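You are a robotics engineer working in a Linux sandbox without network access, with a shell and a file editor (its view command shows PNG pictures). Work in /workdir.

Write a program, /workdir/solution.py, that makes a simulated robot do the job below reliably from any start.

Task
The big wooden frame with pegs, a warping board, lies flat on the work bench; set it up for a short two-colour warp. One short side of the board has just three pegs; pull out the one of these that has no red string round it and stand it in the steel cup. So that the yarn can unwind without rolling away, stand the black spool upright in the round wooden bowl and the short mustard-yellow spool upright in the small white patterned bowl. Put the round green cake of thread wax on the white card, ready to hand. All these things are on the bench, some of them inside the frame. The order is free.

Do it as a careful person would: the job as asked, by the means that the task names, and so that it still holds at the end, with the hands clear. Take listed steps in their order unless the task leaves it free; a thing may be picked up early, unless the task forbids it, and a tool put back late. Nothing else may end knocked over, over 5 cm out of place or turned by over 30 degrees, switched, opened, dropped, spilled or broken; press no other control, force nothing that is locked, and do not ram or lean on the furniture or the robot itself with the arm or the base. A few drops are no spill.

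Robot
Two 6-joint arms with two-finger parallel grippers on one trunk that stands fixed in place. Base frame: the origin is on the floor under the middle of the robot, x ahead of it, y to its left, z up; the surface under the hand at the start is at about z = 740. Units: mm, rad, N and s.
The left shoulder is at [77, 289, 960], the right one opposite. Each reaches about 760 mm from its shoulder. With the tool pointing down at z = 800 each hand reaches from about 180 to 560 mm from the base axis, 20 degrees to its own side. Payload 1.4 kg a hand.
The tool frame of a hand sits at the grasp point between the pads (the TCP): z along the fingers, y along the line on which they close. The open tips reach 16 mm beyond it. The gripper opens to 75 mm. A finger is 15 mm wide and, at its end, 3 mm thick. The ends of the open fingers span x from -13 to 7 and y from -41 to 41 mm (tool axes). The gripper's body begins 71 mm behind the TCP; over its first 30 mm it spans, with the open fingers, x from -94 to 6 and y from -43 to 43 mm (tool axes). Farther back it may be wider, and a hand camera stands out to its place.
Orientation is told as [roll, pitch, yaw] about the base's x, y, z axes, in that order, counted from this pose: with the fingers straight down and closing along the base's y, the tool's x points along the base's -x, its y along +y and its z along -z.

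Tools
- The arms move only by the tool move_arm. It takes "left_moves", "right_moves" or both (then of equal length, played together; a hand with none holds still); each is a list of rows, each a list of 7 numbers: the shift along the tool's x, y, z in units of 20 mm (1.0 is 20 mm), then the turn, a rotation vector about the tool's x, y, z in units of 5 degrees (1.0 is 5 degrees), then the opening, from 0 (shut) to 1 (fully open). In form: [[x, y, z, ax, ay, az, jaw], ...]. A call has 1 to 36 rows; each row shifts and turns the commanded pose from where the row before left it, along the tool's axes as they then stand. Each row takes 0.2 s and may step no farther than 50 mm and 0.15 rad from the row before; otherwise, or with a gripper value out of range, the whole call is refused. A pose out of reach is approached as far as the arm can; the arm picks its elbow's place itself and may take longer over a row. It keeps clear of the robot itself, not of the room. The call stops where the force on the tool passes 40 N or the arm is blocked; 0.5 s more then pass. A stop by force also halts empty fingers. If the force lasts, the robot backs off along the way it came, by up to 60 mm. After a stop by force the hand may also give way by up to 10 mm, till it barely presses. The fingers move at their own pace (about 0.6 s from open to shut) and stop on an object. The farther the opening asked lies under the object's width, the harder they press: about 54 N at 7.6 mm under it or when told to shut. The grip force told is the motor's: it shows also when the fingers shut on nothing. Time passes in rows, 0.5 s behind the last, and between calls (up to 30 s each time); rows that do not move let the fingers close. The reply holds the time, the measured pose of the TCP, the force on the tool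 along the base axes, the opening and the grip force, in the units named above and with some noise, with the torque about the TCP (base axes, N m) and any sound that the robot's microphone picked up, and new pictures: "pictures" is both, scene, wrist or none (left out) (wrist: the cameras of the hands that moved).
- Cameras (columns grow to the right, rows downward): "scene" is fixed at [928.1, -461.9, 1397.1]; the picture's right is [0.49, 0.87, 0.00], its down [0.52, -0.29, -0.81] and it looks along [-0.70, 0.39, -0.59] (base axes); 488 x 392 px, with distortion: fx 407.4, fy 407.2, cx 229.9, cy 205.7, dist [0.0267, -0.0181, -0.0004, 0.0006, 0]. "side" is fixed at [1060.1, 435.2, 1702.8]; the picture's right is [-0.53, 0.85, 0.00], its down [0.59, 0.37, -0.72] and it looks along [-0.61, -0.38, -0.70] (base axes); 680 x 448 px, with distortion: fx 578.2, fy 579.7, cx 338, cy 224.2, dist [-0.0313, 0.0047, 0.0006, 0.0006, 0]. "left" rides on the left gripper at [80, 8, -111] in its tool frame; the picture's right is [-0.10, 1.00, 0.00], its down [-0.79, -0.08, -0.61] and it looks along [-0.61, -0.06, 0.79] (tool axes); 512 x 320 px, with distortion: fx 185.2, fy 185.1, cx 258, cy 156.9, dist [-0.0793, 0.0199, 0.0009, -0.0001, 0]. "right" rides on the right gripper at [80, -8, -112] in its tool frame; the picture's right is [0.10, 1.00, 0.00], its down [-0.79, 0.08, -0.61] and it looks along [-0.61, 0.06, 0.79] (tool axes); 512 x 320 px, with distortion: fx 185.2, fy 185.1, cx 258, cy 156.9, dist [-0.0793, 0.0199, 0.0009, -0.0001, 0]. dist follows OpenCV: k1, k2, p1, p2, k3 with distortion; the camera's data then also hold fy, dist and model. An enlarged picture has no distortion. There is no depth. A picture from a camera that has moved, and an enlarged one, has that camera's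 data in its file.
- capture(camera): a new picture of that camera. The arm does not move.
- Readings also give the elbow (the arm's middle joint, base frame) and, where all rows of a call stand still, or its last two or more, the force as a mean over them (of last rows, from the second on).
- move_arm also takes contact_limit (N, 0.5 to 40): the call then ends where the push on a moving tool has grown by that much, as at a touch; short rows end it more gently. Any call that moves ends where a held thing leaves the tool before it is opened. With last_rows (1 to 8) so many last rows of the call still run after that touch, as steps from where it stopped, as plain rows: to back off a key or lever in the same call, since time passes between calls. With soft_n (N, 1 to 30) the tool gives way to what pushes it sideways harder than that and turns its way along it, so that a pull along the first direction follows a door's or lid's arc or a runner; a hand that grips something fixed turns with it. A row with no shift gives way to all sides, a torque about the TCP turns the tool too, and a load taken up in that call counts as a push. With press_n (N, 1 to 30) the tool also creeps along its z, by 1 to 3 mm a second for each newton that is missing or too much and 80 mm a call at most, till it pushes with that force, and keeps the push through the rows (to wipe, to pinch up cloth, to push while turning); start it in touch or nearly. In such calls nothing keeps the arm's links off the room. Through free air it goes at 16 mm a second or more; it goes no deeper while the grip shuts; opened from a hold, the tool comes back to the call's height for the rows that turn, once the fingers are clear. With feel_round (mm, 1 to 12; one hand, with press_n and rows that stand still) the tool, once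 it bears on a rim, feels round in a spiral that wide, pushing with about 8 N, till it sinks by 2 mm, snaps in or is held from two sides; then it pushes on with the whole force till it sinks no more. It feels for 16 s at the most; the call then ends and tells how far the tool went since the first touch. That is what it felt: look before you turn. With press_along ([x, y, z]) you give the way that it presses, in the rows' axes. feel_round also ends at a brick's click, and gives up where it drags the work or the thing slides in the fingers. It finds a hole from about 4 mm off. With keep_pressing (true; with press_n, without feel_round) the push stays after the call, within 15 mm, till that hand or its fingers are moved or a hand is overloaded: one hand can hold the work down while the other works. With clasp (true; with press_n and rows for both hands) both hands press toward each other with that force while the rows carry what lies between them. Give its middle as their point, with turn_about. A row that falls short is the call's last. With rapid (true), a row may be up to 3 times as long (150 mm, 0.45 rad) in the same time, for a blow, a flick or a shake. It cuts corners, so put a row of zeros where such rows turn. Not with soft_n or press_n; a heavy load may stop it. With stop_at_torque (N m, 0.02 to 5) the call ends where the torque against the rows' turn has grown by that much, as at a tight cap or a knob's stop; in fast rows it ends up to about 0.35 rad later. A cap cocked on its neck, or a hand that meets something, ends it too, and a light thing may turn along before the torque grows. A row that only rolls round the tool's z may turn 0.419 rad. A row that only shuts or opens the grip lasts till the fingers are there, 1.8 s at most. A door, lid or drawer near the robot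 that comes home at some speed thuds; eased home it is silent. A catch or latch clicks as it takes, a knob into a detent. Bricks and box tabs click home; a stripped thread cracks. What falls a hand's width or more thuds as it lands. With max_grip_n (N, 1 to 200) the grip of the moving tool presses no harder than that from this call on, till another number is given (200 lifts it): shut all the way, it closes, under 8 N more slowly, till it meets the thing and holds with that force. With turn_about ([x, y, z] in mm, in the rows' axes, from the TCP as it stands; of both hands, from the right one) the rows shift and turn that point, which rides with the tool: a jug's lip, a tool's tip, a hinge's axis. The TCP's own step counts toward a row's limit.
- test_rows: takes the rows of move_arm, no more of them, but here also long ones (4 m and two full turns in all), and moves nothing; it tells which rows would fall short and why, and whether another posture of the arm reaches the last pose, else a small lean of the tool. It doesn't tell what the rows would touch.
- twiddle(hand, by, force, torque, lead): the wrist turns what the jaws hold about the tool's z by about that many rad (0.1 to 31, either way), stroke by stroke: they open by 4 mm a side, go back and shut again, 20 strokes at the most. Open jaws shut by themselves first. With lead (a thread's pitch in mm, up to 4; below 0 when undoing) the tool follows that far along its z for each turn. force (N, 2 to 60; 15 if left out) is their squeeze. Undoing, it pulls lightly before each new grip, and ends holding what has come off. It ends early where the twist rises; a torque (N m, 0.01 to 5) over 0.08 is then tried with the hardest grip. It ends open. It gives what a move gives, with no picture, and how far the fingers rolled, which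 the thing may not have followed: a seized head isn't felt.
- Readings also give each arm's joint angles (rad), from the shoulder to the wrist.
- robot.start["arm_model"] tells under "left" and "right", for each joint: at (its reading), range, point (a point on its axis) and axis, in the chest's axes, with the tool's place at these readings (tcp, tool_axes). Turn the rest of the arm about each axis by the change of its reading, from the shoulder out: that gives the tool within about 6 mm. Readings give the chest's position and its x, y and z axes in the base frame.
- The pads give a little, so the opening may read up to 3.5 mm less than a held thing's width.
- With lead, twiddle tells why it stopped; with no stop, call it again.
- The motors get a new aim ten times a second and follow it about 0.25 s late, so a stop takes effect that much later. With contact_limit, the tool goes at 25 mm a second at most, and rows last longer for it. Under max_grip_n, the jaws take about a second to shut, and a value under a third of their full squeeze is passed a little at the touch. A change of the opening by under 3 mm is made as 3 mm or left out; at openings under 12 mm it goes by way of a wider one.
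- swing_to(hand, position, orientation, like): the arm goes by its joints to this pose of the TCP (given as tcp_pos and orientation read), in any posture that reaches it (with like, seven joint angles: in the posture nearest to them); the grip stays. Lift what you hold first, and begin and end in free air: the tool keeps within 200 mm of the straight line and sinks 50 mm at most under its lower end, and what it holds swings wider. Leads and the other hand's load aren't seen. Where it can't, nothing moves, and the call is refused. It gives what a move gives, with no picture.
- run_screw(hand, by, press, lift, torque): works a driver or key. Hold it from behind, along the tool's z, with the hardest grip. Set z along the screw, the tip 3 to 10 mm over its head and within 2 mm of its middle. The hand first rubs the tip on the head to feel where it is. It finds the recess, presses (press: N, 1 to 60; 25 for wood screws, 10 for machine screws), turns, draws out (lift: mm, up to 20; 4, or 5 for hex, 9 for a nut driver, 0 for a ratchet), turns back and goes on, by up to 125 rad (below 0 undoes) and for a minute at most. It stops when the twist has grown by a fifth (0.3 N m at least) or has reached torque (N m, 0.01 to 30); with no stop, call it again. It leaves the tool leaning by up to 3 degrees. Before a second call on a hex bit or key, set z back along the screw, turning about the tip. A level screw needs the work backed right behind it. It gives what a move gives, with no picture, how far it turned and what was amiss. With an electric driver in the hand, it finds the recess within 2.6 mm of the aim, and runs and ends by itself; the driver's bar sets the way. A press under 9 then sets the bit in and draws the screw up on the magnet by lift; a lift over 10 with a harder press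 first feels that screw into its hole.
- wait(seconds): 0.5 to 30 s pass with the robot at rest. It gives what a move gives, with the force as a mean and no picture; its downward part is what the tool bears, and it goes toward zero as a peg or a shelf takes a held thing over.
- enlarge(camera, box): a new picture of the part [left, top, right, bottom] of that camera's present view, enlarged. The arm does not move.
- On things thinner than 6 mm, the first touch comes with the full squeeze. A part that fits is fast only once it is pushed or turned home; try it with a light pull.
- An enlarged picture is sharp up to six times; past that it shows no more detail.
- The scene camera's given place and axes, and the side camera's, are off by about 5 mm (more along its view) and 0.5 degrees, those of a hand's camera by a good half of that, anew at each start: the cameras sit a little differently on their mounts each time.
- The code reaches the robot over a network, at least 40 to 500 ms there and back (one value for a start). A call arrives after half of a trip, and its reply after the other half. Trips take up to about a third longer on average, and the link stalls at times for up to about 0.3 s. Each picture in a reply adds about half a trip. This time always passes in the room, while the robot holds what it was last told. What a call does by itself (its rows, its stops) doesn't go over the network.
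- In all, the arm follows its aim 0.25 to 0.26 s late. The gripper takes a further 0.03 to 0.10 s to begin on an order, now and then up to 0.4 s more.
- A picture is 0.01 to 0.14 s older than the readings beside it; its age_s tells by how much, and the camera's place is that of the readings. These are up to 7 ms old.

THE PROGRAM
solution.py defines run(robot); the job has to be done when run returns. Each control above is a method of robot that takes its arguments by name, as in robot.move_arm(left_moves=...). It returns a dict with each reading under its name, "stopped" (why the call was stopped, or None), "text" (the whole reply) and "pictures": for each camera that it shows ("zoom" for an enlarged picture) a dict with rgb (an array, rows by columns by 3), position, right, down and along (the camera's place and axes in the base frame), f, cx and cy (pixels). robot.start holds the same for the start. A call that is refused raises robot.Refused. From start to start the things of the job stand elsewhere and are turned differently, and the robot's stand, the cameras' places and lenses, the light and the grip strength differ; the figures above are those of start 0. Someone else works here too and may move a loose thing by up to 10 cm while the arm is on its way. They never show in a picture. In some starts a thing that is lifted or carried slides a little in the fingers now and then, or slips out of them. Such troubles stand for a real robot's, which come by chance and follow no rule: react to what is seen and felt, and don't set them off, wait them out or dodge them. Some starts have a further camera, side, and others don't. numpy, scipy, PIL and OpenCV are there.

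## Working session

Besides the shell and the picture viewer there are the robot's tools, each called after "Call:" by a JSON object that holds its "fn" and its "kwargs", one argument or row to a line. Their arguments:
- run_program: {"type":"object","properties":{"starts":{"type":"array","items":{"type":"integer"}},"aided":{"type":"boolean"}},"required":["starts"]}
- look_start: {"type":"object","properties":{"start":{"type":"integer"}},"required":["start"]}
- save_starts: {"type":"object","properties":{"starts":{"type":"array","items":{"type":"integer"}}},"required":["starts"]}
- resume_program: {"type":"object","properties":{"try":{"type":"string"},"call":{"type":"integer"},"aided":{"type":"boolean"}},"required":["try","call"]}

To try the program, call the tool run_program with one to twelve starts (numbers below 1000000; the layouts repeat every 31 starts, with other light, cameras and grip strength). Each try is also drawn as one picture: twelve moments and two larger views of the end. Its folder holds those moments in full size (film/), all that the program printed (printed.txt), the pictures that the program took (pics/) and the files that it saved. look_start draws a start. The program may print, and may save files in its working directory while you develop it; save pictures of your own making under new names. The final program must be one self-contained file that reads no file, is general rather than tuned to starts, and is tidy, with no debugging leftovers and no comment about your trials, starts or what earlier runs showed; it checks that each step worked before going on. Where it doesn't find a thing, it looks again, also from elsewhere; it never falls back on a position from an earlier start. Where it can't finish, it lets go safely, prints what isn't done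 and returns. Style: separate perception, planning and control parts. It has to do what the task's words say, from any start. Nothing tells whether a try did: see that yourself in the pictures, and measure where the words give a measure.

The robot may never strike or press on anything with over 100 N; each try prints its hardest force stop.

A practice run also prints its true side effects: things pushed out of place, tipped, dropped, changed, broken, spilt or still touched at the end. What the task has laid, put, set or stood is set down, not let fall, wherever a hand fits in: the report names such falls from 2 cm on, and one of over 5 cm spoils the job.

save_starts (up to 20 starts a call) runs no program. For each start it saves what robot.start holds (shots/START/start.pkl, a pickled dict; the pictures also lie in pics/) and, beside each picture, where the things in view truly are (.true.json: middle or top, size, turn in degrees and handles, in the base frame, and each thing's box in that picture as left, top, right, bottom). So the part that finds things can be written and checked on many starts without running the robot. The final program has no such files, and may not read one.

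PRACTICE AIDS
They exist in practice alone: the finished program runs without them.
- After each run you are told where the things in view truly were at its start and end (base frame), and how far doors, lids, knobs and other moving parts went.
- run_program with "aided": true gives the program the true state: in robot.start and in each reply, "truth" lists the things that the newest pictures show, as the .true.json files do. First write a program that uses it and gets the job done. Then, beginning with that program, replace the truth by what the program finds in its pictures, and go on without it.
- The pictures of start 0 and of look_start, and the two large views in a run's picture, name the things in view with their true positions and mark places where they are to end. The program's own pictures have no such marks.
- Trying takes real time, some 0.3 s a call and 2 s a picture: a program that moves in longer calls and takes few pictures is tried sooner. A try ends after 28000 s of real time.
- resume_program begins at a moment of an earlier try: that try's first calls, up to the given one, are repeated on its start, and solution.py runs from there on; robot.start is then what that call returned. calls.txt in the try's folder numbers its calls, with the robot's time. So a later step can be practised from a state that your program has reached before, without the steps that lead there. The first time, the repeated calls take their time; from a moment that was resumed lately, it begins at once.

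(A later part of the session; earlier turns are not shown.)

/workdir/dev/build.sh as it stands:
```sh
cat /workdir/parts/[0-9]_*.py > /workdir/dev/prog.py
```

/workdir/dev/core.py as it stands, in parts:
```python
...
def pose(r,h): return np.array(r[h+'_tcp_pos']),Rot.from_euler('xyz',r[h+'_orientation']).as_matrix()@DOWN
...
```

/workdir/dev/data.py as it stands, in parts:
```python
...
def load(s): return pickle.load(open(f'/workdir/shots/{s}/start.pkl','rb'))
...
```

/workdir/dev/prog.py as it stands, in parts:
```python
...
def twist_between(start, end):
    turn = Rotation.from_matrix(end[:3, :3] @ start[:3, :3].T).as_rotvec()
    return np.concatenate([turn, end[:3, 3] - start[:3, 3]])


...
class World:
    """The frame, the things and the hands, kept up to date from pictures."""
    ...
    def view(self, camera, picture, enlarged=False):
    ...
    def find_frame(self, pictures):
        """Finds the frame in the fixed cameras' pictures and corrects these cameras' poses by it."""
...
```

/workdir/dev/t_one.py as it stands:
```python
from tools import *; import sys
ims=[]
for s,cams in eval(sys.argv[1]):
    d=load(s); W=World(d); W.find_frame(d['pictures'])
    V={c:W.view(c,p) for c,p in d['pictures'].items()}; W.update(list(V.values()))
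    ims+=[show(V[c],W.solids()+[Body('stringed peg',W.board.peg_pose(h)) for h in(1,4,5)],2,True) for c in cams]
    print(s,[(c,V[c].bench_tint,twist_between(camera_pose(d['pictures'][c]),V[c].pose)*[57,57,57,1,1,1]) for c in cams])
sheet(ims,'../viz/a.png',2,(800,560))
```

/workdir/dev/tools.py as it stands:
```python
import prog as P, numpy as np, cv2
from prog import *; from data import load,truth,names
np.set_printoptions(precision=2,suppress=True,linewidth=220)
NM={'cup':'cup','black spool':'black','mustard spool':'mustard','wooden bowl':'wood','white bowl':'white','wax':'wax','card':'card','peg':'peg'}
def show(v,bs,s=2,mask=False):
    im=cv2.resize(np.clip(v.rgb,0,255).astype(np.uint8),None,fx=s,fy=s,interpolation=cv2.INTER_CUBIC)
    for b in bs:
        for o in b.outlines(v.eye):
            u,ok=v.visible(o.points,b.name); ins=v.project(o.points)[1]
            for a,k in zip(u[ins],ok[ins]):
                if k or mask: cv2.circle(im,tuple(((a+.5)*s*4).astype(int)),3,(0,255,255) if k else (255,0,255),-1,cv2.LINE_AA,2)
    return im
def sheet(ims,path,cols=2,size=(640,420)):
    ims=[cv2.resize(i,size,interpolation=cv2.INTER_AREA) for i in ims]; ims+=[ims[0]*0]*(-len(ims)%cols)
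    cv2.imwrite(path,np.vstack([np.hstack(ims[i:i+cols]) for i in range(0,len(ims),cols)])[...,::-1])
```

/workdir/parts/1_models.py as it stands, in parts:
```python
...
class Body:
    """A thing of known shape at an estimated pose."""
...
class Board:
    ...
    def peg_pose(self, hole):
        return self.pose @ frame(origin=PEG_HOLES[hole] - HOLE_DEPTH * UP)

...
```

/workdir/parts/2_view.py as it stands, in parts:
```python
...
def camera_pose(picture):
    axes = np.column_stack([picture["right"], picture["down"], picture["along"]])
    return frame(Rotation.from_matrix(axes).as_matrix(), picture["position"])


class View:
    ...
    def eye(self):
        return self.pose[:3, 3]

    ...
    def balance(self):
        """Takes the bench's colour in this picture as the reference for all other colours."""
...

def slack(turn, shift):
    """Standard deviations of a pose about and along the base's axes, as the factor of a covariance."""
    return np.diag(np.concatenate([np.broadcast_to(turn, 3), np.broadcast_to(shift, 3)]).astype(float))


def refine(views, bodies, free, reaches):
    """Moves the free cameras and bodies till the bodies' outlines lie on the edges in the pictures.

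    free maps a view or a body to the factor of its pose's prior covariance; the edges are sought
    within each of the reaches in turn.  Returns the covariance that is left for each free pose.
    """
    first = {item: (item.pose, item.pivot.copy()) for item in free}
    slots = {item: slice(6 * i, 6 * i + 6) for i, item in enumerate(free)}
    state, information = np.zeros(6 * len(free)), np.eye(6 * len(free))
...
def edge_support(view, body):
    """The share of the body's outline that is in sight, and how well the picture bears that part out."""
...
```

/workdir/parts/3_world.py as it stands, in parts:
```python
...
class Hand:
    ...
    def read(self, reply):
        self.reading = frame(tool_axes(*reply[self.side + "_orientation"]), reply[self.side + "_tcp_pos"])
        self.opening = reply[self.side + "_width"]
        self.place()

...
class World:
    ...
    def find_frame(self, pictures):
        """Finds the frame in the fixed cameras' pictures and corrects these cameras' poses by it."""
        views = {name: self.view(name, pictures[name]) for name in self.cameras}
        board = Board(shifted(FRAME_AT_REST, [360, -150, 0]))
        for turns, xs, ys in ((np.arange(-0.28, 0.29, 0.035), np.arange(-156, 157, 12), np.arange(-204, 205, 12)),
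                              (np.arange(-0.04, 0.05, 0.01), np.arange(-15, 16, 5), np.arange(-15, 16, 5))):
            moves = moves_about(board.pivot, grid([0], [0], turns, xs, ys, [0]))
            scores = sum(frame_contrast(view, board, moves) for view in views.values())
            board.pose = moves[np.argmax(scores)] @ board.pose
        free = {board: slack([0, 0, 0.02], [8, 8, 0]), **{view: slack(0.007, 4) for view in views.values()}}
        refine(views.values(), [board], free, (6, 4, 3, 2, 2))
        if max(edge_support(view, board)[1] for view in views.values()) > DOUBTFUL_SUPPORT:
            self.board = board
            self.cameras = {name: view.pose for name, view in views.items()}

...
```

View /workdir/viz/a.png

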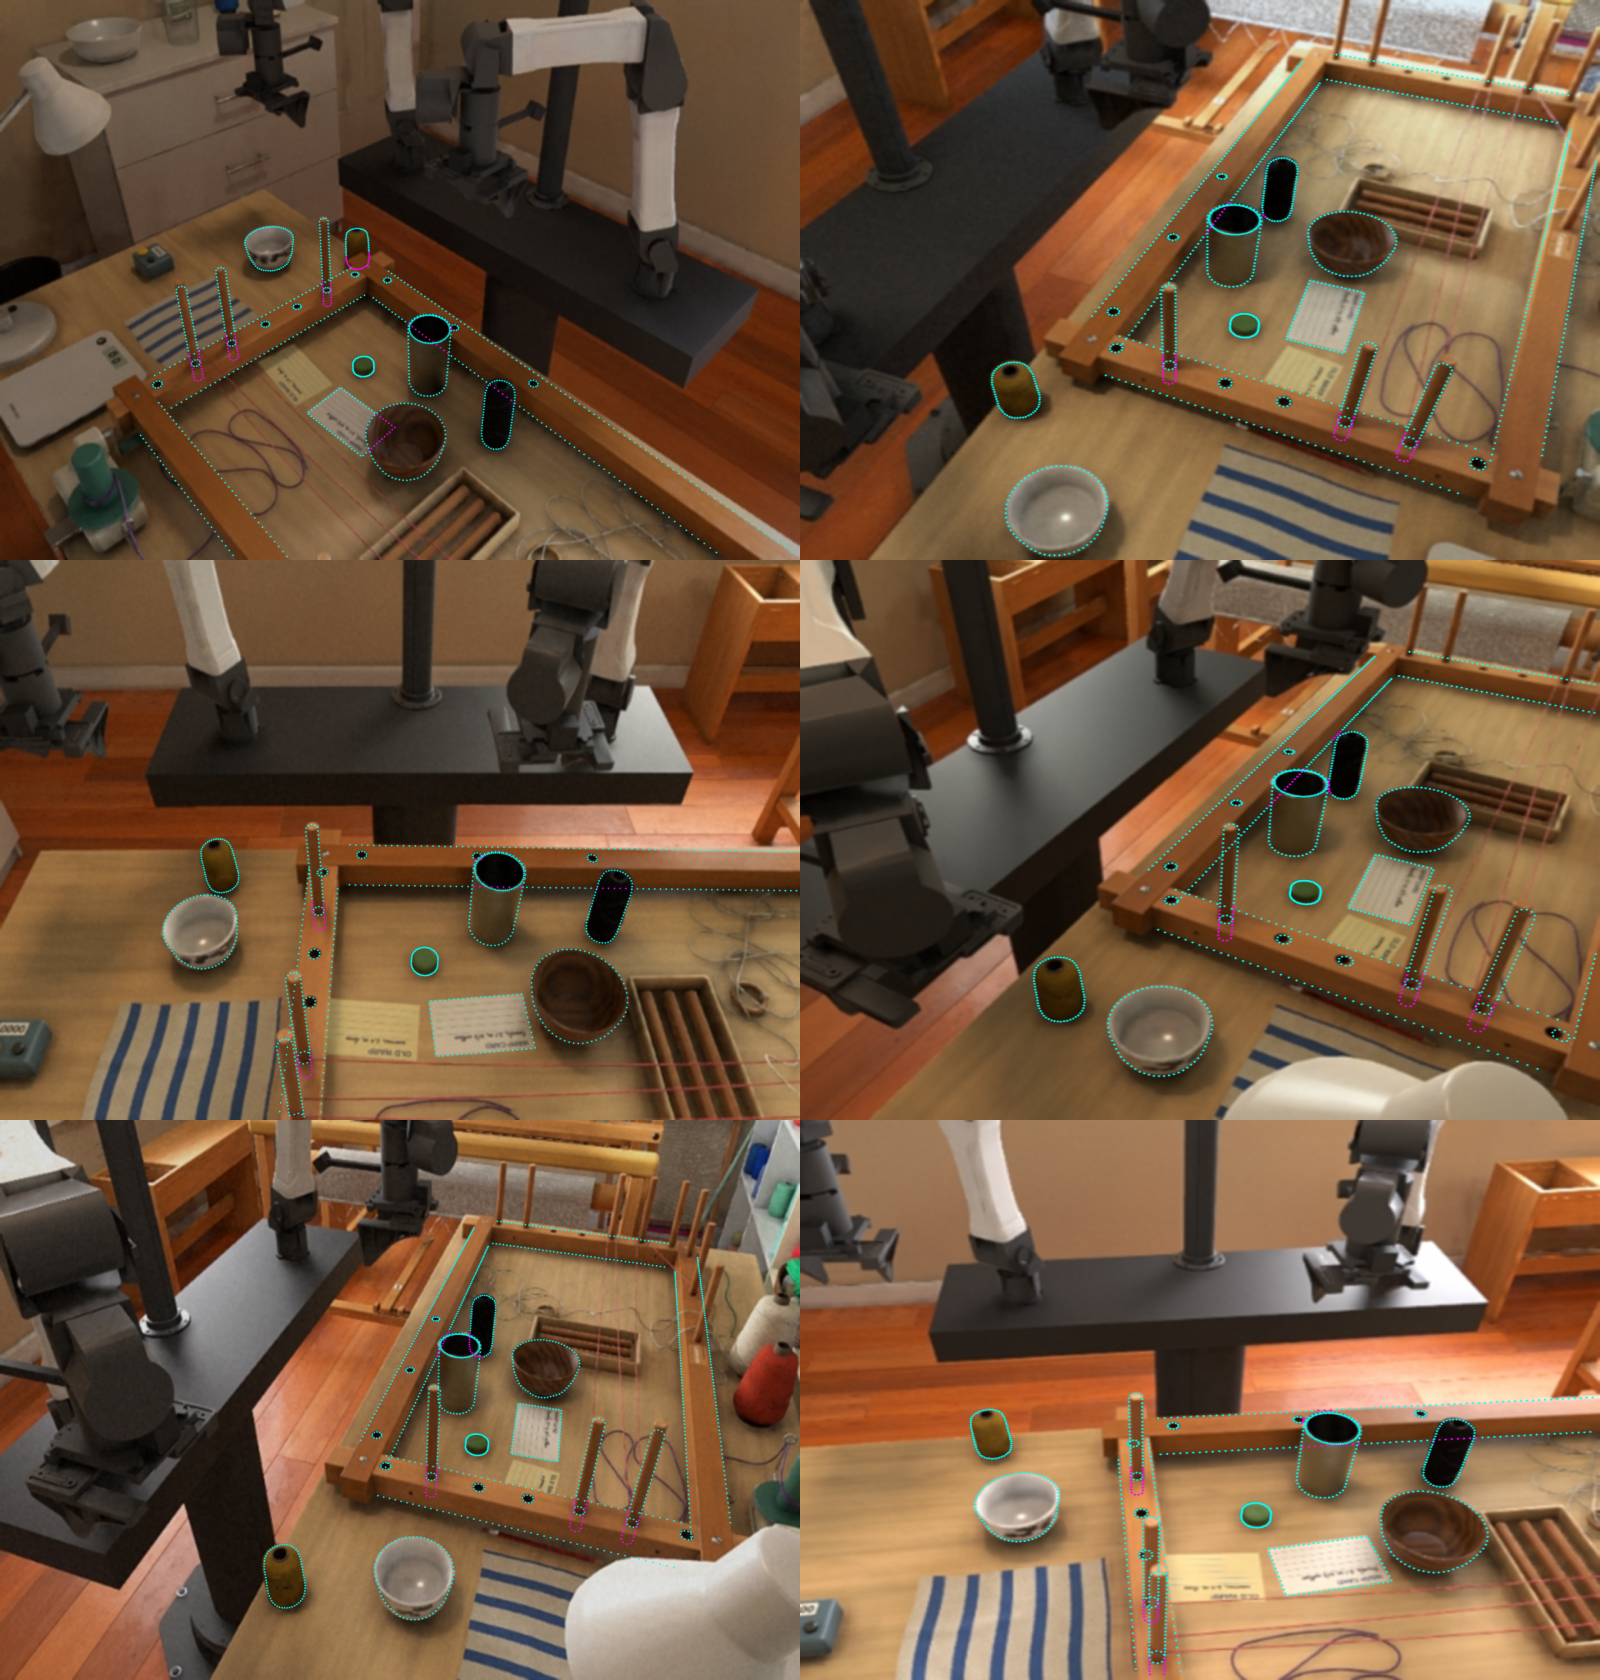

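```bash
cd /workdir/dev; cat > t_two.py <<'E'
from tools import *; import sys
for s in range(31):
    d=load(s); W=World(d); W.find_frame(d['pictures'])
    o=f'{s} '
    for c,p in d['pictures'].items():
        v=W.view(c,p); t0=v.bench_tint.copy()
        for i in range(6): v.balance()
        o+=f'{c} {t0} {(v.bench_tint-t0)} '
    print(o)
    if s in(10,24,15):
        V=[W.view(c,d['pictures'][c]) for c in W.cameras]; P3=[Body('stringed peg',W.board.peg_pose(h)) for h in(1,4,5)]
        for it in range(4):
            print('   ',[edge_support(v,W.board)[1] for v in V],[[round(edge_support(v,p)[1],2) for p in P3] for v in V],[twist_between(W.cameras[c],v.pose)*[57,57,57,1,1,1] for c,v in zip(W.cameras,V)])
            refine(V,[W.board],{v:slack(.007,4) for v in V},(6,4,3,2))
E
python t_two.py
```

```text
0 scene [ 0.24 -0.42  4.68] [-0.  0.  0.] right [ 0.26 -0.47  4.64] [-0. -0. -0.] left [ 0.22 -0.42  4.6 ] [-0.  0.  0.] side [ 0.25 -0.46  4.54] [ 0. -0. -0.] 
1 scene [ 0.27 -0.43  4.69] [-0.  0.  0.] right [ 0.3  -0.46  4.83] [ 0. -0.  0.] left [ 0.3  -0.46  4.61] [ 0. -0. -0.] side [ 0.28 -0.41  4.78] [-0.  0.  0.] 
2 scene [ 0.31 -0.44  4.98] [-0.  0.  0.] right [ 0.3  -0.47  4.67] [ 0. -0. -0.] left [ 0.33 -0.47  4.55] [ 0. -0. -0.] side [ 0.29 -0.44  4.68] [-0.  0. -0.] 
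3 scene [ 0.23 -0.36  4.73] [-0.  0.  0.] right [ 0.28 -0.42  4.62] [ 0. -0. -0.] left [ 0.28 -0.4   4.67] [ 0.  0. -0.] side [ 0.22 -0.34  4.59] [-0.  0.  0.] 
4 scene [ 0.27 -0.41  4.71] [-0. -0.  0.] right [ 0.27 -0.43  4.68] [-0. -0. -0.] left [ 0.28 -0.42  4.69] [ 0. -0. -0.] side [ 0.25 -0.41  4.71] [-0. -0. -0.] 
5 scene [ 0.24 -0.42  4.93] [-0.  0.  0.] right [ 0.35 -0.49  4.78] [ 0. -0. -0.] left [ 0.21 -0.39  4.78] [-0.  0.  0.] side [ 0.22 -0.41  4.81] [-0.  0.  0.] 
6 scene [ 0.27 -0.42  4.97] [-0.  0.  0.] right [ 0.28 -0.45  5.01] [ 0. -0.  0.] left [ 0.3  -0.45  4.59] [ 0. -0. -0.] side [ 0.32 -0.44  4.62] [-0. -0.  0.] 
7 scene [ 0.22 -0.4   4.76] [-0.  0.  0.] right [ 0.27 -0.42  4.79] [-0.  0.  0.] left [ 0.26 -0.42  4.5 ] [ 0. -0. -0.] side [ 0.3  -0.46  4.41] [ 0. -0.  0.] 
8 scene [ 0.29 -0.41  4.78] [-0.  0.  0.] right [ 0.35 -0.49  4.72] [ 0.   -0.   -0.01] left [ 0.27 -0.43  4.78] [-0. -0.  0.] side [ 0.27 -0.43  4.8 ] [-0.  0. -0.] 
9 scene [ 0.32 -0.44  4.73] [ 0. -0. -0.] right [ 0.23 -0.41  4.92] [-0.  0.  0.] left [ 0.3  -0.44  4.7 ] [ 0.01 -0.01 -0.03] side [ 0.3  -0.43  4.76] [-0.  0.  0.] 
10 scene [ 0.27 -0.47  4.6 ] [-0.  0.  0.] right [ 0.3  -0.46  4.65] [ 0. -0. -0.] left [ 0.29 -0.46  4.53] [ 0. -0. -0.] side [ 0.29 -0.48  4.63] [-0.  0.  0.] 
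    [0.7984272837638855, 0.6946176290512085] [[0.66, 0.05, 0.06], [0.71, 0.76, 0.65]] [array([0., 0., 0., 0., 0., 0.]), array([0., 0., 0., 0., 0., 0.])]
    [0.7978741526603699, 0.6814172863960266] [[0.68, 0.05, 0.06], [0.67, 0.68, 0.65]] [array([ 0.01,  0.04, -0.01,  0.44,  0.08, -0.48]), array([-0.02,  0.03,  0.02,  0.23,  0.51, -0.44])]
    [0.797739565372467, 0.68824702501297] [[0.69, 0.07, 0.06], [0.65, 0.62, 0.61]] [array([ 0.01,  0.07, -0.  ,  0.77,  0.12, -0.62]), array([-0.04,  0.05,  0.03,  0.38,  0.92, -0.76])]
    [0.7980507016181946, 0.6887720227241516] [[0.72, 0.07, 0.06], [0.65, 0.62, 0.61]] [array([ 0.01,  0.07,  0.  ,  0.87,  0.19, -0.66]), array([-0.06,  0.07,  0.04,  0.59,  1.17, -1.04])]
11 scene [ 0.24 -0.41  4.9 ] [-0.  0.  0.] right [ 0.26 -0.45  4.78] [-0. -0.  0.] left [ 0.25 -0.45  4.83] [-0. -0.  0.] side [ 0.25 -0.43  4.88] [-0.  0.  0.] 
12 scene [ 0.28 -0.37  4.64] [-0.  0.  0.] right [ 0.28 -0.4   4.6 ] [ 0.  0. -0.] left [ 0.28 -0.39  4.59] [ 0.  0. -0.] side [ 0.22 -0.36  4.69] [-0.  0.  0.] 
13 scene [ 0.26 -0.45  4.58] [-0. -0. -0.] right [ 0.26 -0.44  4.9 ] [-0. -0.  0.] left [ 0.3  -0.45  4.59] [ 0. -0. -0.] side [ 0.25 -0.39  4.66] [-0.  0.  0.] 
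14 scene [ 0.29 -0.43  4.67] [-0.  0.  0.] right [ 0.29 -0.42  4.73] [ 0. -0.  0.] left [ 0.28 -0.42  4.68] [ 0. -0.  0.] side [ 0.29 -0.41  4.77] [-0.  0. -0.] 
15 scene [ 0.29 -0.47  4.71] [ 0. -0.  0.] right [ 0.3  -0.46  4.67] [ 0.   -0.   -0.01] left [ 0.28 -0.45  4.63] [ 0. -0. -0.] side [ 0.31 -0.45  4.61] [ 0. -0. -0.] 
    [0.6353700160980225, 0.8388341665267944] [[0.7, 0.41, 0.87], [0.81, 0.93, 0.95]] [array([0., 0., 0., 0., 0., 0.]), array([0., 0., 0., 0., 0., 0.])]
    [0.6307334303855896, 0.846932053565979] [[0.65, 0.41, 0.86], [0.81, 0.93, 0.95]] [array([-0.01,  0.03, -0.02,  0.08, -0.03, -0.42]), array([-0.01, -0.02,  0.02, -0.51,  0.18,  0.03])]
    [0.6334586143493652, 0.8392112851142883] [[0.7, 0.42, 0.86], [0.8, 0.93, 0.95]] [array([-0.  ,  0.05, -0.01,  0.27, -0.03, -0.82]), array([-0.01, -0.04,  0.03, -0.9 ,  0.41,  0.04])]
    [0.6368556022644043, 0.8387038111686707] [[0.7, 0.42, 0.87], [0.77, 0.95, 0.95]] [array([-0.  ,  0.07, -0.01,  0.47, -0.07, -1.12]), array([-0.02, -0.05,  0.03, -1.2 ,  0.7 ,  0.07])]
16 scene [ 0.24 -0.46  4.88] [-0.  0.  0.] right [ 0.36 -0.5   4.81] [ 0.   -0.   -0.01] left [ 0.26 -0.47  4.71] [ 0. -0. -0.] side [ 0.26 -0.47  4.78] [-0.  0.  0.] 
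17 scene [ 0.24 -0.34  4.76] [-0.  0.  0.] right [ 0.26 -0.39  4.7 ] [-0.  0.  0.] left [ 0.24 -0.37  4.62] [-0.  0.  0.] side [ 0.26 -0.38  4.71] [-0.  0.  0.] 
18 scene [ 0.28 -0.42  4.74] [-0.  0.  0.] right [ 0.28 -0.44  4.7 ] [ 0. -0. -0.] left [ 0.22 -0.4   4.67] [-0.  0. -0.] side [ 0.29 -0.44  4.5 ] [-0.  0. -0.] 
19 scene [ 0.27 -0.42  4.64] [-0.  0.  0.] right [ 0.27 -0.44  4.73] [ 0. -0.  0.] left [ 0.32 -0.44  4.61] [ 0. -0. -0.] side [ 0.3  -0.44  4.56] [ 0. -0. -0.] 
20 scene [ 0.23 -0.42  4.77] [-0.  0.  0.] right [ 0.27 -0.47  4.71] [ 0. -0.  0.] left [ 0.28 -0.46  4.66] [ 0. -0.  0.] side [ 0.22 -0.41  4.63] [-0.  0.  0.] 
21 scene [ 0.26 -0.42  4.63] [-0.  0.  0.] right [ 0.27 -0.43  4.84] [ 0. -0.  0.] left [ 0.27 -0.43  4.54] [ 0. -0. -0.] side [ 0.26 -0.4   4.62] [-0.  0.  0.] 
22 scene [ 0.29 -0.47  4.6 ] [-0.  0.  0.] right [ 0.28 -0.47  4.65] [ 0. -0. -0.] left [ 0.31 -0.44  4.41] [ 0.   -0.   -0.01] side [ 0.3  -0.43  4.54] [-0. -0. -0.] 
23 scene [ 0.28 -0.48  4.66] [-0.  0.  0.] right [ 0.27 -0.48  4.59] [ 0. -0. -0.] left [ 0.27 -0.46  4.46] [ 0.   -0.   -0.01] side [ 0.25 -0.45  4.75] [-0.  0.  0.] 
24 scene [ 0.25 -0.39  4.99] [-0.  0.  0.] right [ 0.32 -0.43  4.91] [ 0. -0.  0.] left [ 0.24 -0.33  4.84] [-0.  0.  0.] side [ 0.25 -0.4   4.74] [-0. -0. -0.] 
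    [0.6767615079879761, 0.8324956893920898] [[0.75, 0.65, 0.71], [0.95, 0.93, 0.81]] [array([0., 0., 0., 0., 0., 0.]), array([0., 0., 0., 0., 0., 0.])]
    [0.6794026494026184, 0.846019983291626] [[0.75, 0.67, 0.73], [0.95, 0.93, 0.84]] [array([-0.01, -0.02,  0.04, -0.37,  0.61, -0.02]), array([-0.02, -0.  , -0.01, -0.22, -0.07,  0.45])]
    [0.6849625706672668, 0.8440735340118408] [[0.75, 0.68, 0.71], [0.95, 0.93, 0.86]] [array([-0.03, -0.03,  0.06, -0.5 ,  1.02,  0.12]), array([-0.02, -0.  , -0.01, -0.21, -0.08,  0.54])]
    [0.68134605884552, 0.8431607484817505] [[0.75, 0.68, 0.69], [0.95, 0.93, 0.88]] [array([-0.05, -0.04,  0.07, -0.58,  1.35,  0.22]), array([-0.02, -0.01, -0.01, -0.31, -0.07,  0.48])]
25 scene [ 0.23 -0.37  4.79] [-0.  0. -0.] right [ 0.33 -0.47  4.66] [ 0. -0.  0.] left [ 0.32 -0.44  4.75] [ 0. -0. -0.] side [ 0.33 -0.46  4.74] [ 0. -0.  0.] 
26 scene [ 0.35 -0.45  4.61] [ 0.02 -0.02 -0.04] right [ 0.36 -0.48  4.78] [ 0. -0.  0.] left [ 0.33 -0.46  4.39] [ 0.01 -0.01 -0.02] side [ 0.31 -0.45  4.71] [ 0. -0.  0.] 
27 scene [ 0.3  -0.42  4.79] [ 0. -0. -0.] right [ 0.29 -0.44  4.88] [ 0. -0.  0.] left [ 0.3  -0.45  4.79] [ 0. -0. -0.] side [ 0.31 -0.45  4.82] [ 0. -0.  0.] 
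28 scene [ 0.34 -0.5   4.76] [ 0. -0. -0.] right [ 0.28 -0.47  4.82] [ 0. -0.  0.] left [ 0.27 -0.44  4.53] [ 0. -0. -0.] side [ 0.29 -0.45  4.63] [-0.  0.  0.] 
29 scene [ 0.24 -0.41  4.82] [-0.  0.  0.] right [ 0.36 -0.48  4.63] [ 0.   -0.   -0.01] left [ 0.31 -0.47  4.7 ] [ 0. -0. -0.] side [ 0.33 -0.45  4.67] [ 0. -0. -0.] 
30 scene [ 0.29 -0.4   4.63] [ 0. -0. -0.] right [ 0.29 -0.42  4.68] [ 0. -0. -0.] left [ 0.27 -0.42  4.43] [ 0. -0. -0.] side [ 0.29 -0.44  4.69] [-0. -0. -0.] 
```

```bash
cd /workdir/parts; python - <<'E'
p='2_view.py'; s=open(p).read()
a=s.index('def slack'); b=s.index('def refine')
s=s[:a]+'''def slack(turn, shift, axes=np.eye(3)):
    """Standard deviations of a pose about and along these axes, as the factor of a covariance."""
    return np.kron(np.eye(2), axes) * np.concatenate([np.broadcast_to(turn, 3), np.broadcast_to(shift, 3)])


'''+s[b:]
open(p,'w').write(s)
p='3_world.py'; s=open(p).read()
s=s.replace('''        free = {board: slack([0, 0, 0.02], [8, 8, 0]), **{view: slack(0.007, 4) for view in views.values()}}
        refine(views.values(), [board], free, (6, 4, 3, 2, 2))
''','''        free = {view: slack(0.007, [4, 4, 14], view.pose[:3, :3]) for view in views.values()}
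        free[board] = slack([0, 0, 0.02], [8, 8, 0])
        refine(views.values(), [board], free, (7, 6, 5, 4, 3, 2, 2))
''')
open(p,'w').write(s)
E
cd ../dev; sh build.sh; python t_one.py "[(7,['right']),(26,['right']),(10,['scene','right']),(6,['right']),(30,['right'])]"
```

```text
7 [('right', array([ 0.27, -0.42,  4.79]), array([ -1.12,  -8.19,  -6.51, -17.86,  14.46, -15.26]))]
26 [('right', array([ 0.36, -0.48,  4.78]), array([ 2.5 ,  0.01,  1.85,  3.64,  2.87, -2.88]))]
10 [('scene', array([ 0.27, -0.47,  4.6 ]), array([-0.22,  0.14, -0.16, -0.08, -0.6 , -3.06])), ('right', array([ 0.3 , -0.46,  4.65]), array([-1.27,  0.24,  0.46, -4.51,  1.16, -2.09]))]
6 [('right', array([ 0.28, -0.45,  5.01]), array([-0.34, -0.67, -2.71, -4.23,  3.85, -1.03]))]
30 [('right', array([ 0.29, -0.42,  4.68]), array([ 0.63,  0.66,  5.17,  5.75, -7.59, -2.1 ]))]
```

View /workdir/viz/a.png

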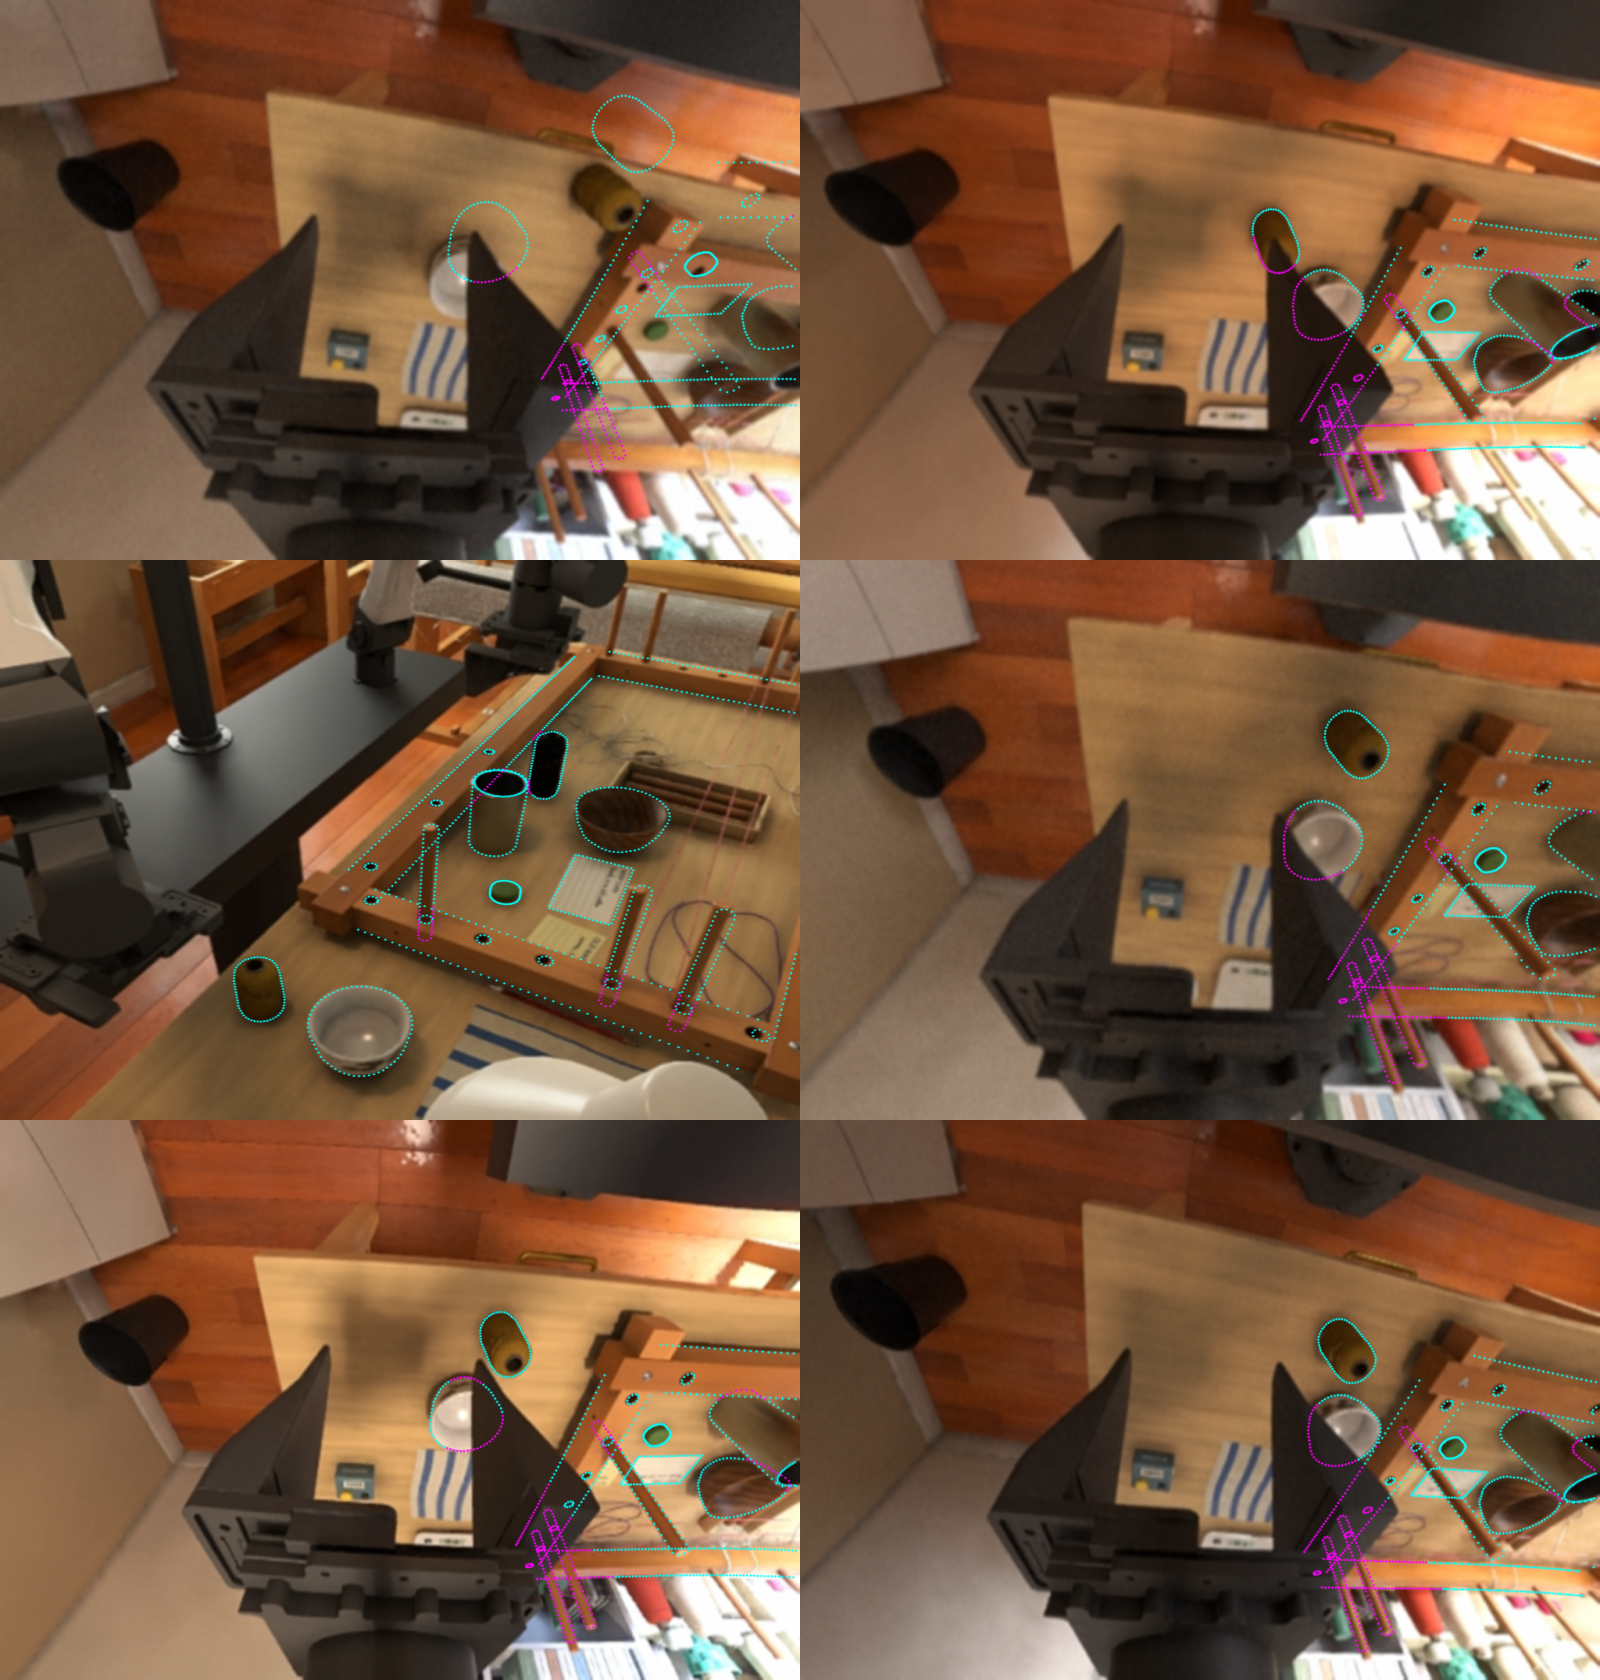

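```bash
cd /workdir/dev; python - <<'E'
from tools import *
for s in range(31):
    d=load(s); print(s,[(c,p.get('model'),p['f'],p['fy'],p['cx'],p['cy'],np.round(p['dist'],4).tolist(),p['rgb'].shape) for c,p in d['pictures'].items() if c in('scene',)])
d=load(10); W=World(d); W.find_frame(d['pictures']); v=W.view('scene',d['pictures']['scene']); P3=[Body('stringed peg',W.board.peg_pose(h)) for h in(1,4,5)]
a=show(v,[W.board]+P3,5)[900:1900,900:2440]
for i in range(4):
    refine([v],[W.board]+P3,{v:slack(.02,25)},(6,4,3,2)); print(twist_between(camera_pose(d['pictures']['scene']),v.pose)*[57,57,57,1,1,1],edge_support(v,W.board),[edge_support(v,p)[1] for p in P3])
b=show(v,[W.board]+P3,5)[900:1900,900:2440]
sheet([a,b],'../viz/a.png',1,(1232,800))
E
```

```text
0 [('scene', 'radial', 407.4, 407.2, 229.9, 205.7, [0.0267, -0.0181, -0.0004, 0.0006, 0.0], (392, 488, 3))]
1 [('scene', 'radial', 446.9, 446.7, 229.9, 205.7, [0.0267, -0.0181, -0.0004, 0.0006, 0.0], (392, 488, 3))]
2 [('scene', 'radial', 413.8, 413.6, 229.9, 205.7, [0.0267, -0.0181, -0.0004, 0.0006, 0.0], (392, 488, 3))]
3 [('scene', 'radial', 491.9, 491.6, 229.9, 205.7, [0.0267, -0.0181, -0.0004, 0.0006, 0.0], (392, 488, 3))]
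4 [('scene', 'radial', 485.9, 485.6, 229.9, 205.7, [0.0267, -0.0181, -0.0004, 0.0006, 0.0], (392, 488, 3))]
5 [('scene', 'radial', 479.9, 479.6, 229.9, 205.7, [0.0267, -0.0181, -0.0004, 0.0006, 0.0], (392, 488, 3))]
6 [('scene', 'radial', 426.1, 425.8, 229.9, 205.7, [0.0267, -0.0181, -0.0004, 0.0006, 0.0], (392, 488, 3))]
7 [('scene', 'radial', 475.3, 475.1, 229.9, 205.7, [0.0267, -0.0181, -0.0004, 0.0006, 0.0], (392, 488, 3))]
8 [('scene', 'radial', 453.2, 452.9, 229.9, 205.7, [0.0267, -0.0181, -0.0004, 0.0006, 0.0], (392, 488, 3))]
9 [('scene', 'radial', 449.5, 449.2, 229.9, 205.7, [0.0267, -0.0181, -0.0004, 0.0006, 0.0], (392, 488, 3))]
10 [('scene', 'radial', 479.8, 479.5, 229.9, 205.7, [0.0267, -0.0181, -0.0004, 0.0006, 0.0], (392, 488, 3))]
11 [('scene', 'radial', 470.5, 470.2, 229.9, 205.7, [0.0267, -0.0181, -0.0004, 0.0006, 0.0], (392, 488, 3))]
12 [('scene', 'radial', 401.7, 401.4, 229.9, 205.7, [0.0267, -0.0181, -0.0004, 0.0006, 0.0], (392, 488, 3))]
13 [('scene', 'radial', 466.0, 465.8, 229.9, 205.7, [0.0267, -0.0181, -0.0004, 0.0006, 0.0], (392, 488, 3))]
14 [('scene', 'radial', 474.1, 473.9, 229.9, 205.7, [0.0267, -0.0181, -0.0004, 0.0006, 0.0], (392, 488, 3))]
15 [('scene', 'radial', 467.5, 467.2, 229.9, 205.7, [0.0267, -0.0181, -0.0004, 0.0006, 0.0], (392, 488, 3))]
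16 [('scene', 'radial', 550.1, 549.7, 229.9, 205.7, [0.0267, -0.0181, -0.0004, 0.0006, 0.0], (392, 488, 3))]
17 [('scene', 'radial', 478.4, 478.1, 229.9, 205.7, [0.0267, -0.0181, -0.0004, 0.0006, 0.0], (392, 488, 3))]
18 [('scene', 'radial', 550.1, 549.7, 229.9, 205.7, [0.0267, -0.0181, -0.0004, 0.0006, 0.0], (392, 488, 3))]
19 [('scene', 'radial', 550.1, 549.7, 229.9, 205.7, [0.0267, -0.0181, -0.0004, 0.0006, 0.0], (392, 488, 3))]
20 [('scene', 'radial', 457.8, 457.5, 229.9, 205.7, [0.0267, -0.0181, -0.0004, 0.0006, 0.0], (392, 488, 3))]
21 [('scene', 'radial', 500.8, 500.6, 229.9, 205.7, [0.0267, -0.0181, -0.0004, 0.0006, 0.0], (392, 488, 3))]
22 [('scene', 'radial', 501.9, 501.6, 229.9, 205.7, [0.0267, -0.0181, -0.0004, 0.0006, 0.0], (392, 488, 3))]
23 [('scene', 'radial', 420.7, 420.5, 229.9, 205.7, [0.0267, -0.0181, -0.0004, 0.0006, 0.0], (392, 488, 3))]
24 [('scene', 'radial', 449.2, 449.0, 229.9, 205.7, [0.0267, -0.0181, -0.0004, 0.0006, 0.0], (392, 488, 3))]
25 [('scene', 'radial', 444.1, 443.8, 229.9, 205.7, [0.0267, -0.0181, -0.0004, 0.0006, 0.0], (392, 488, 3))]
26 [('scene', 'radial', 420.9, 420.7, 229.9, 205.7, [0.0267, -0.0181, -0.0004, 0.0006, 0.0], (392, 488, 3))]
27 [('scene', 'radial', 408.3, 408.1, 229.9, 205.7, [0.0267, -0.0181, -0.0004, 0.0006, 0.0], (392, 488, 3))]
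28 [('scene', 'radial', 422.9, 422.7, 229.9, 205.7, [0.0267, -0.0181, -0.0004, 0.0006, 0.0], (392, 488, 3))]
29 [('scene', 'radial', 453.4, 453.2, 229.9, 205.7, [0.0267, -0.0181, -0.0004, 0.0006, 0.0], (392, 488, 3))]
30 [('scene', 'radial', 550.1, 549.7, 229.9, 205.7, [0.0267, -0.0181, -0.0004, 0.0006, 0.0], (392, 488, 3))]
[-0.49  0.19 -0.03  5.96 -3.48  6.76] (0.7268518518518519, 0.7952589392662048) [0.792603075504303, 0.9504967927932739, 0.9512194991111755]
[-0.51  0.16 -0.03  5.73 -3.61  7.55] (0.7268518518518519, 0.7918901443481445) [0.7938864827156067, 0.9494584202766418, 0.9268292784690857]
[-0.51  0.15 -0.03  5.67 -3.7   7.73] (0.7268518518518519, 0.7916922569274902) [0.793672502040863, 0.9496577382087708, 0.9268292784690857]
[-0.51  0.14 -0.03  5.61 -3.72  7.75] (0.7268518518518519, 0.7892565131187439) [0.7852064967155457, 0.9496158361434937, 0.9268292784690857]
```

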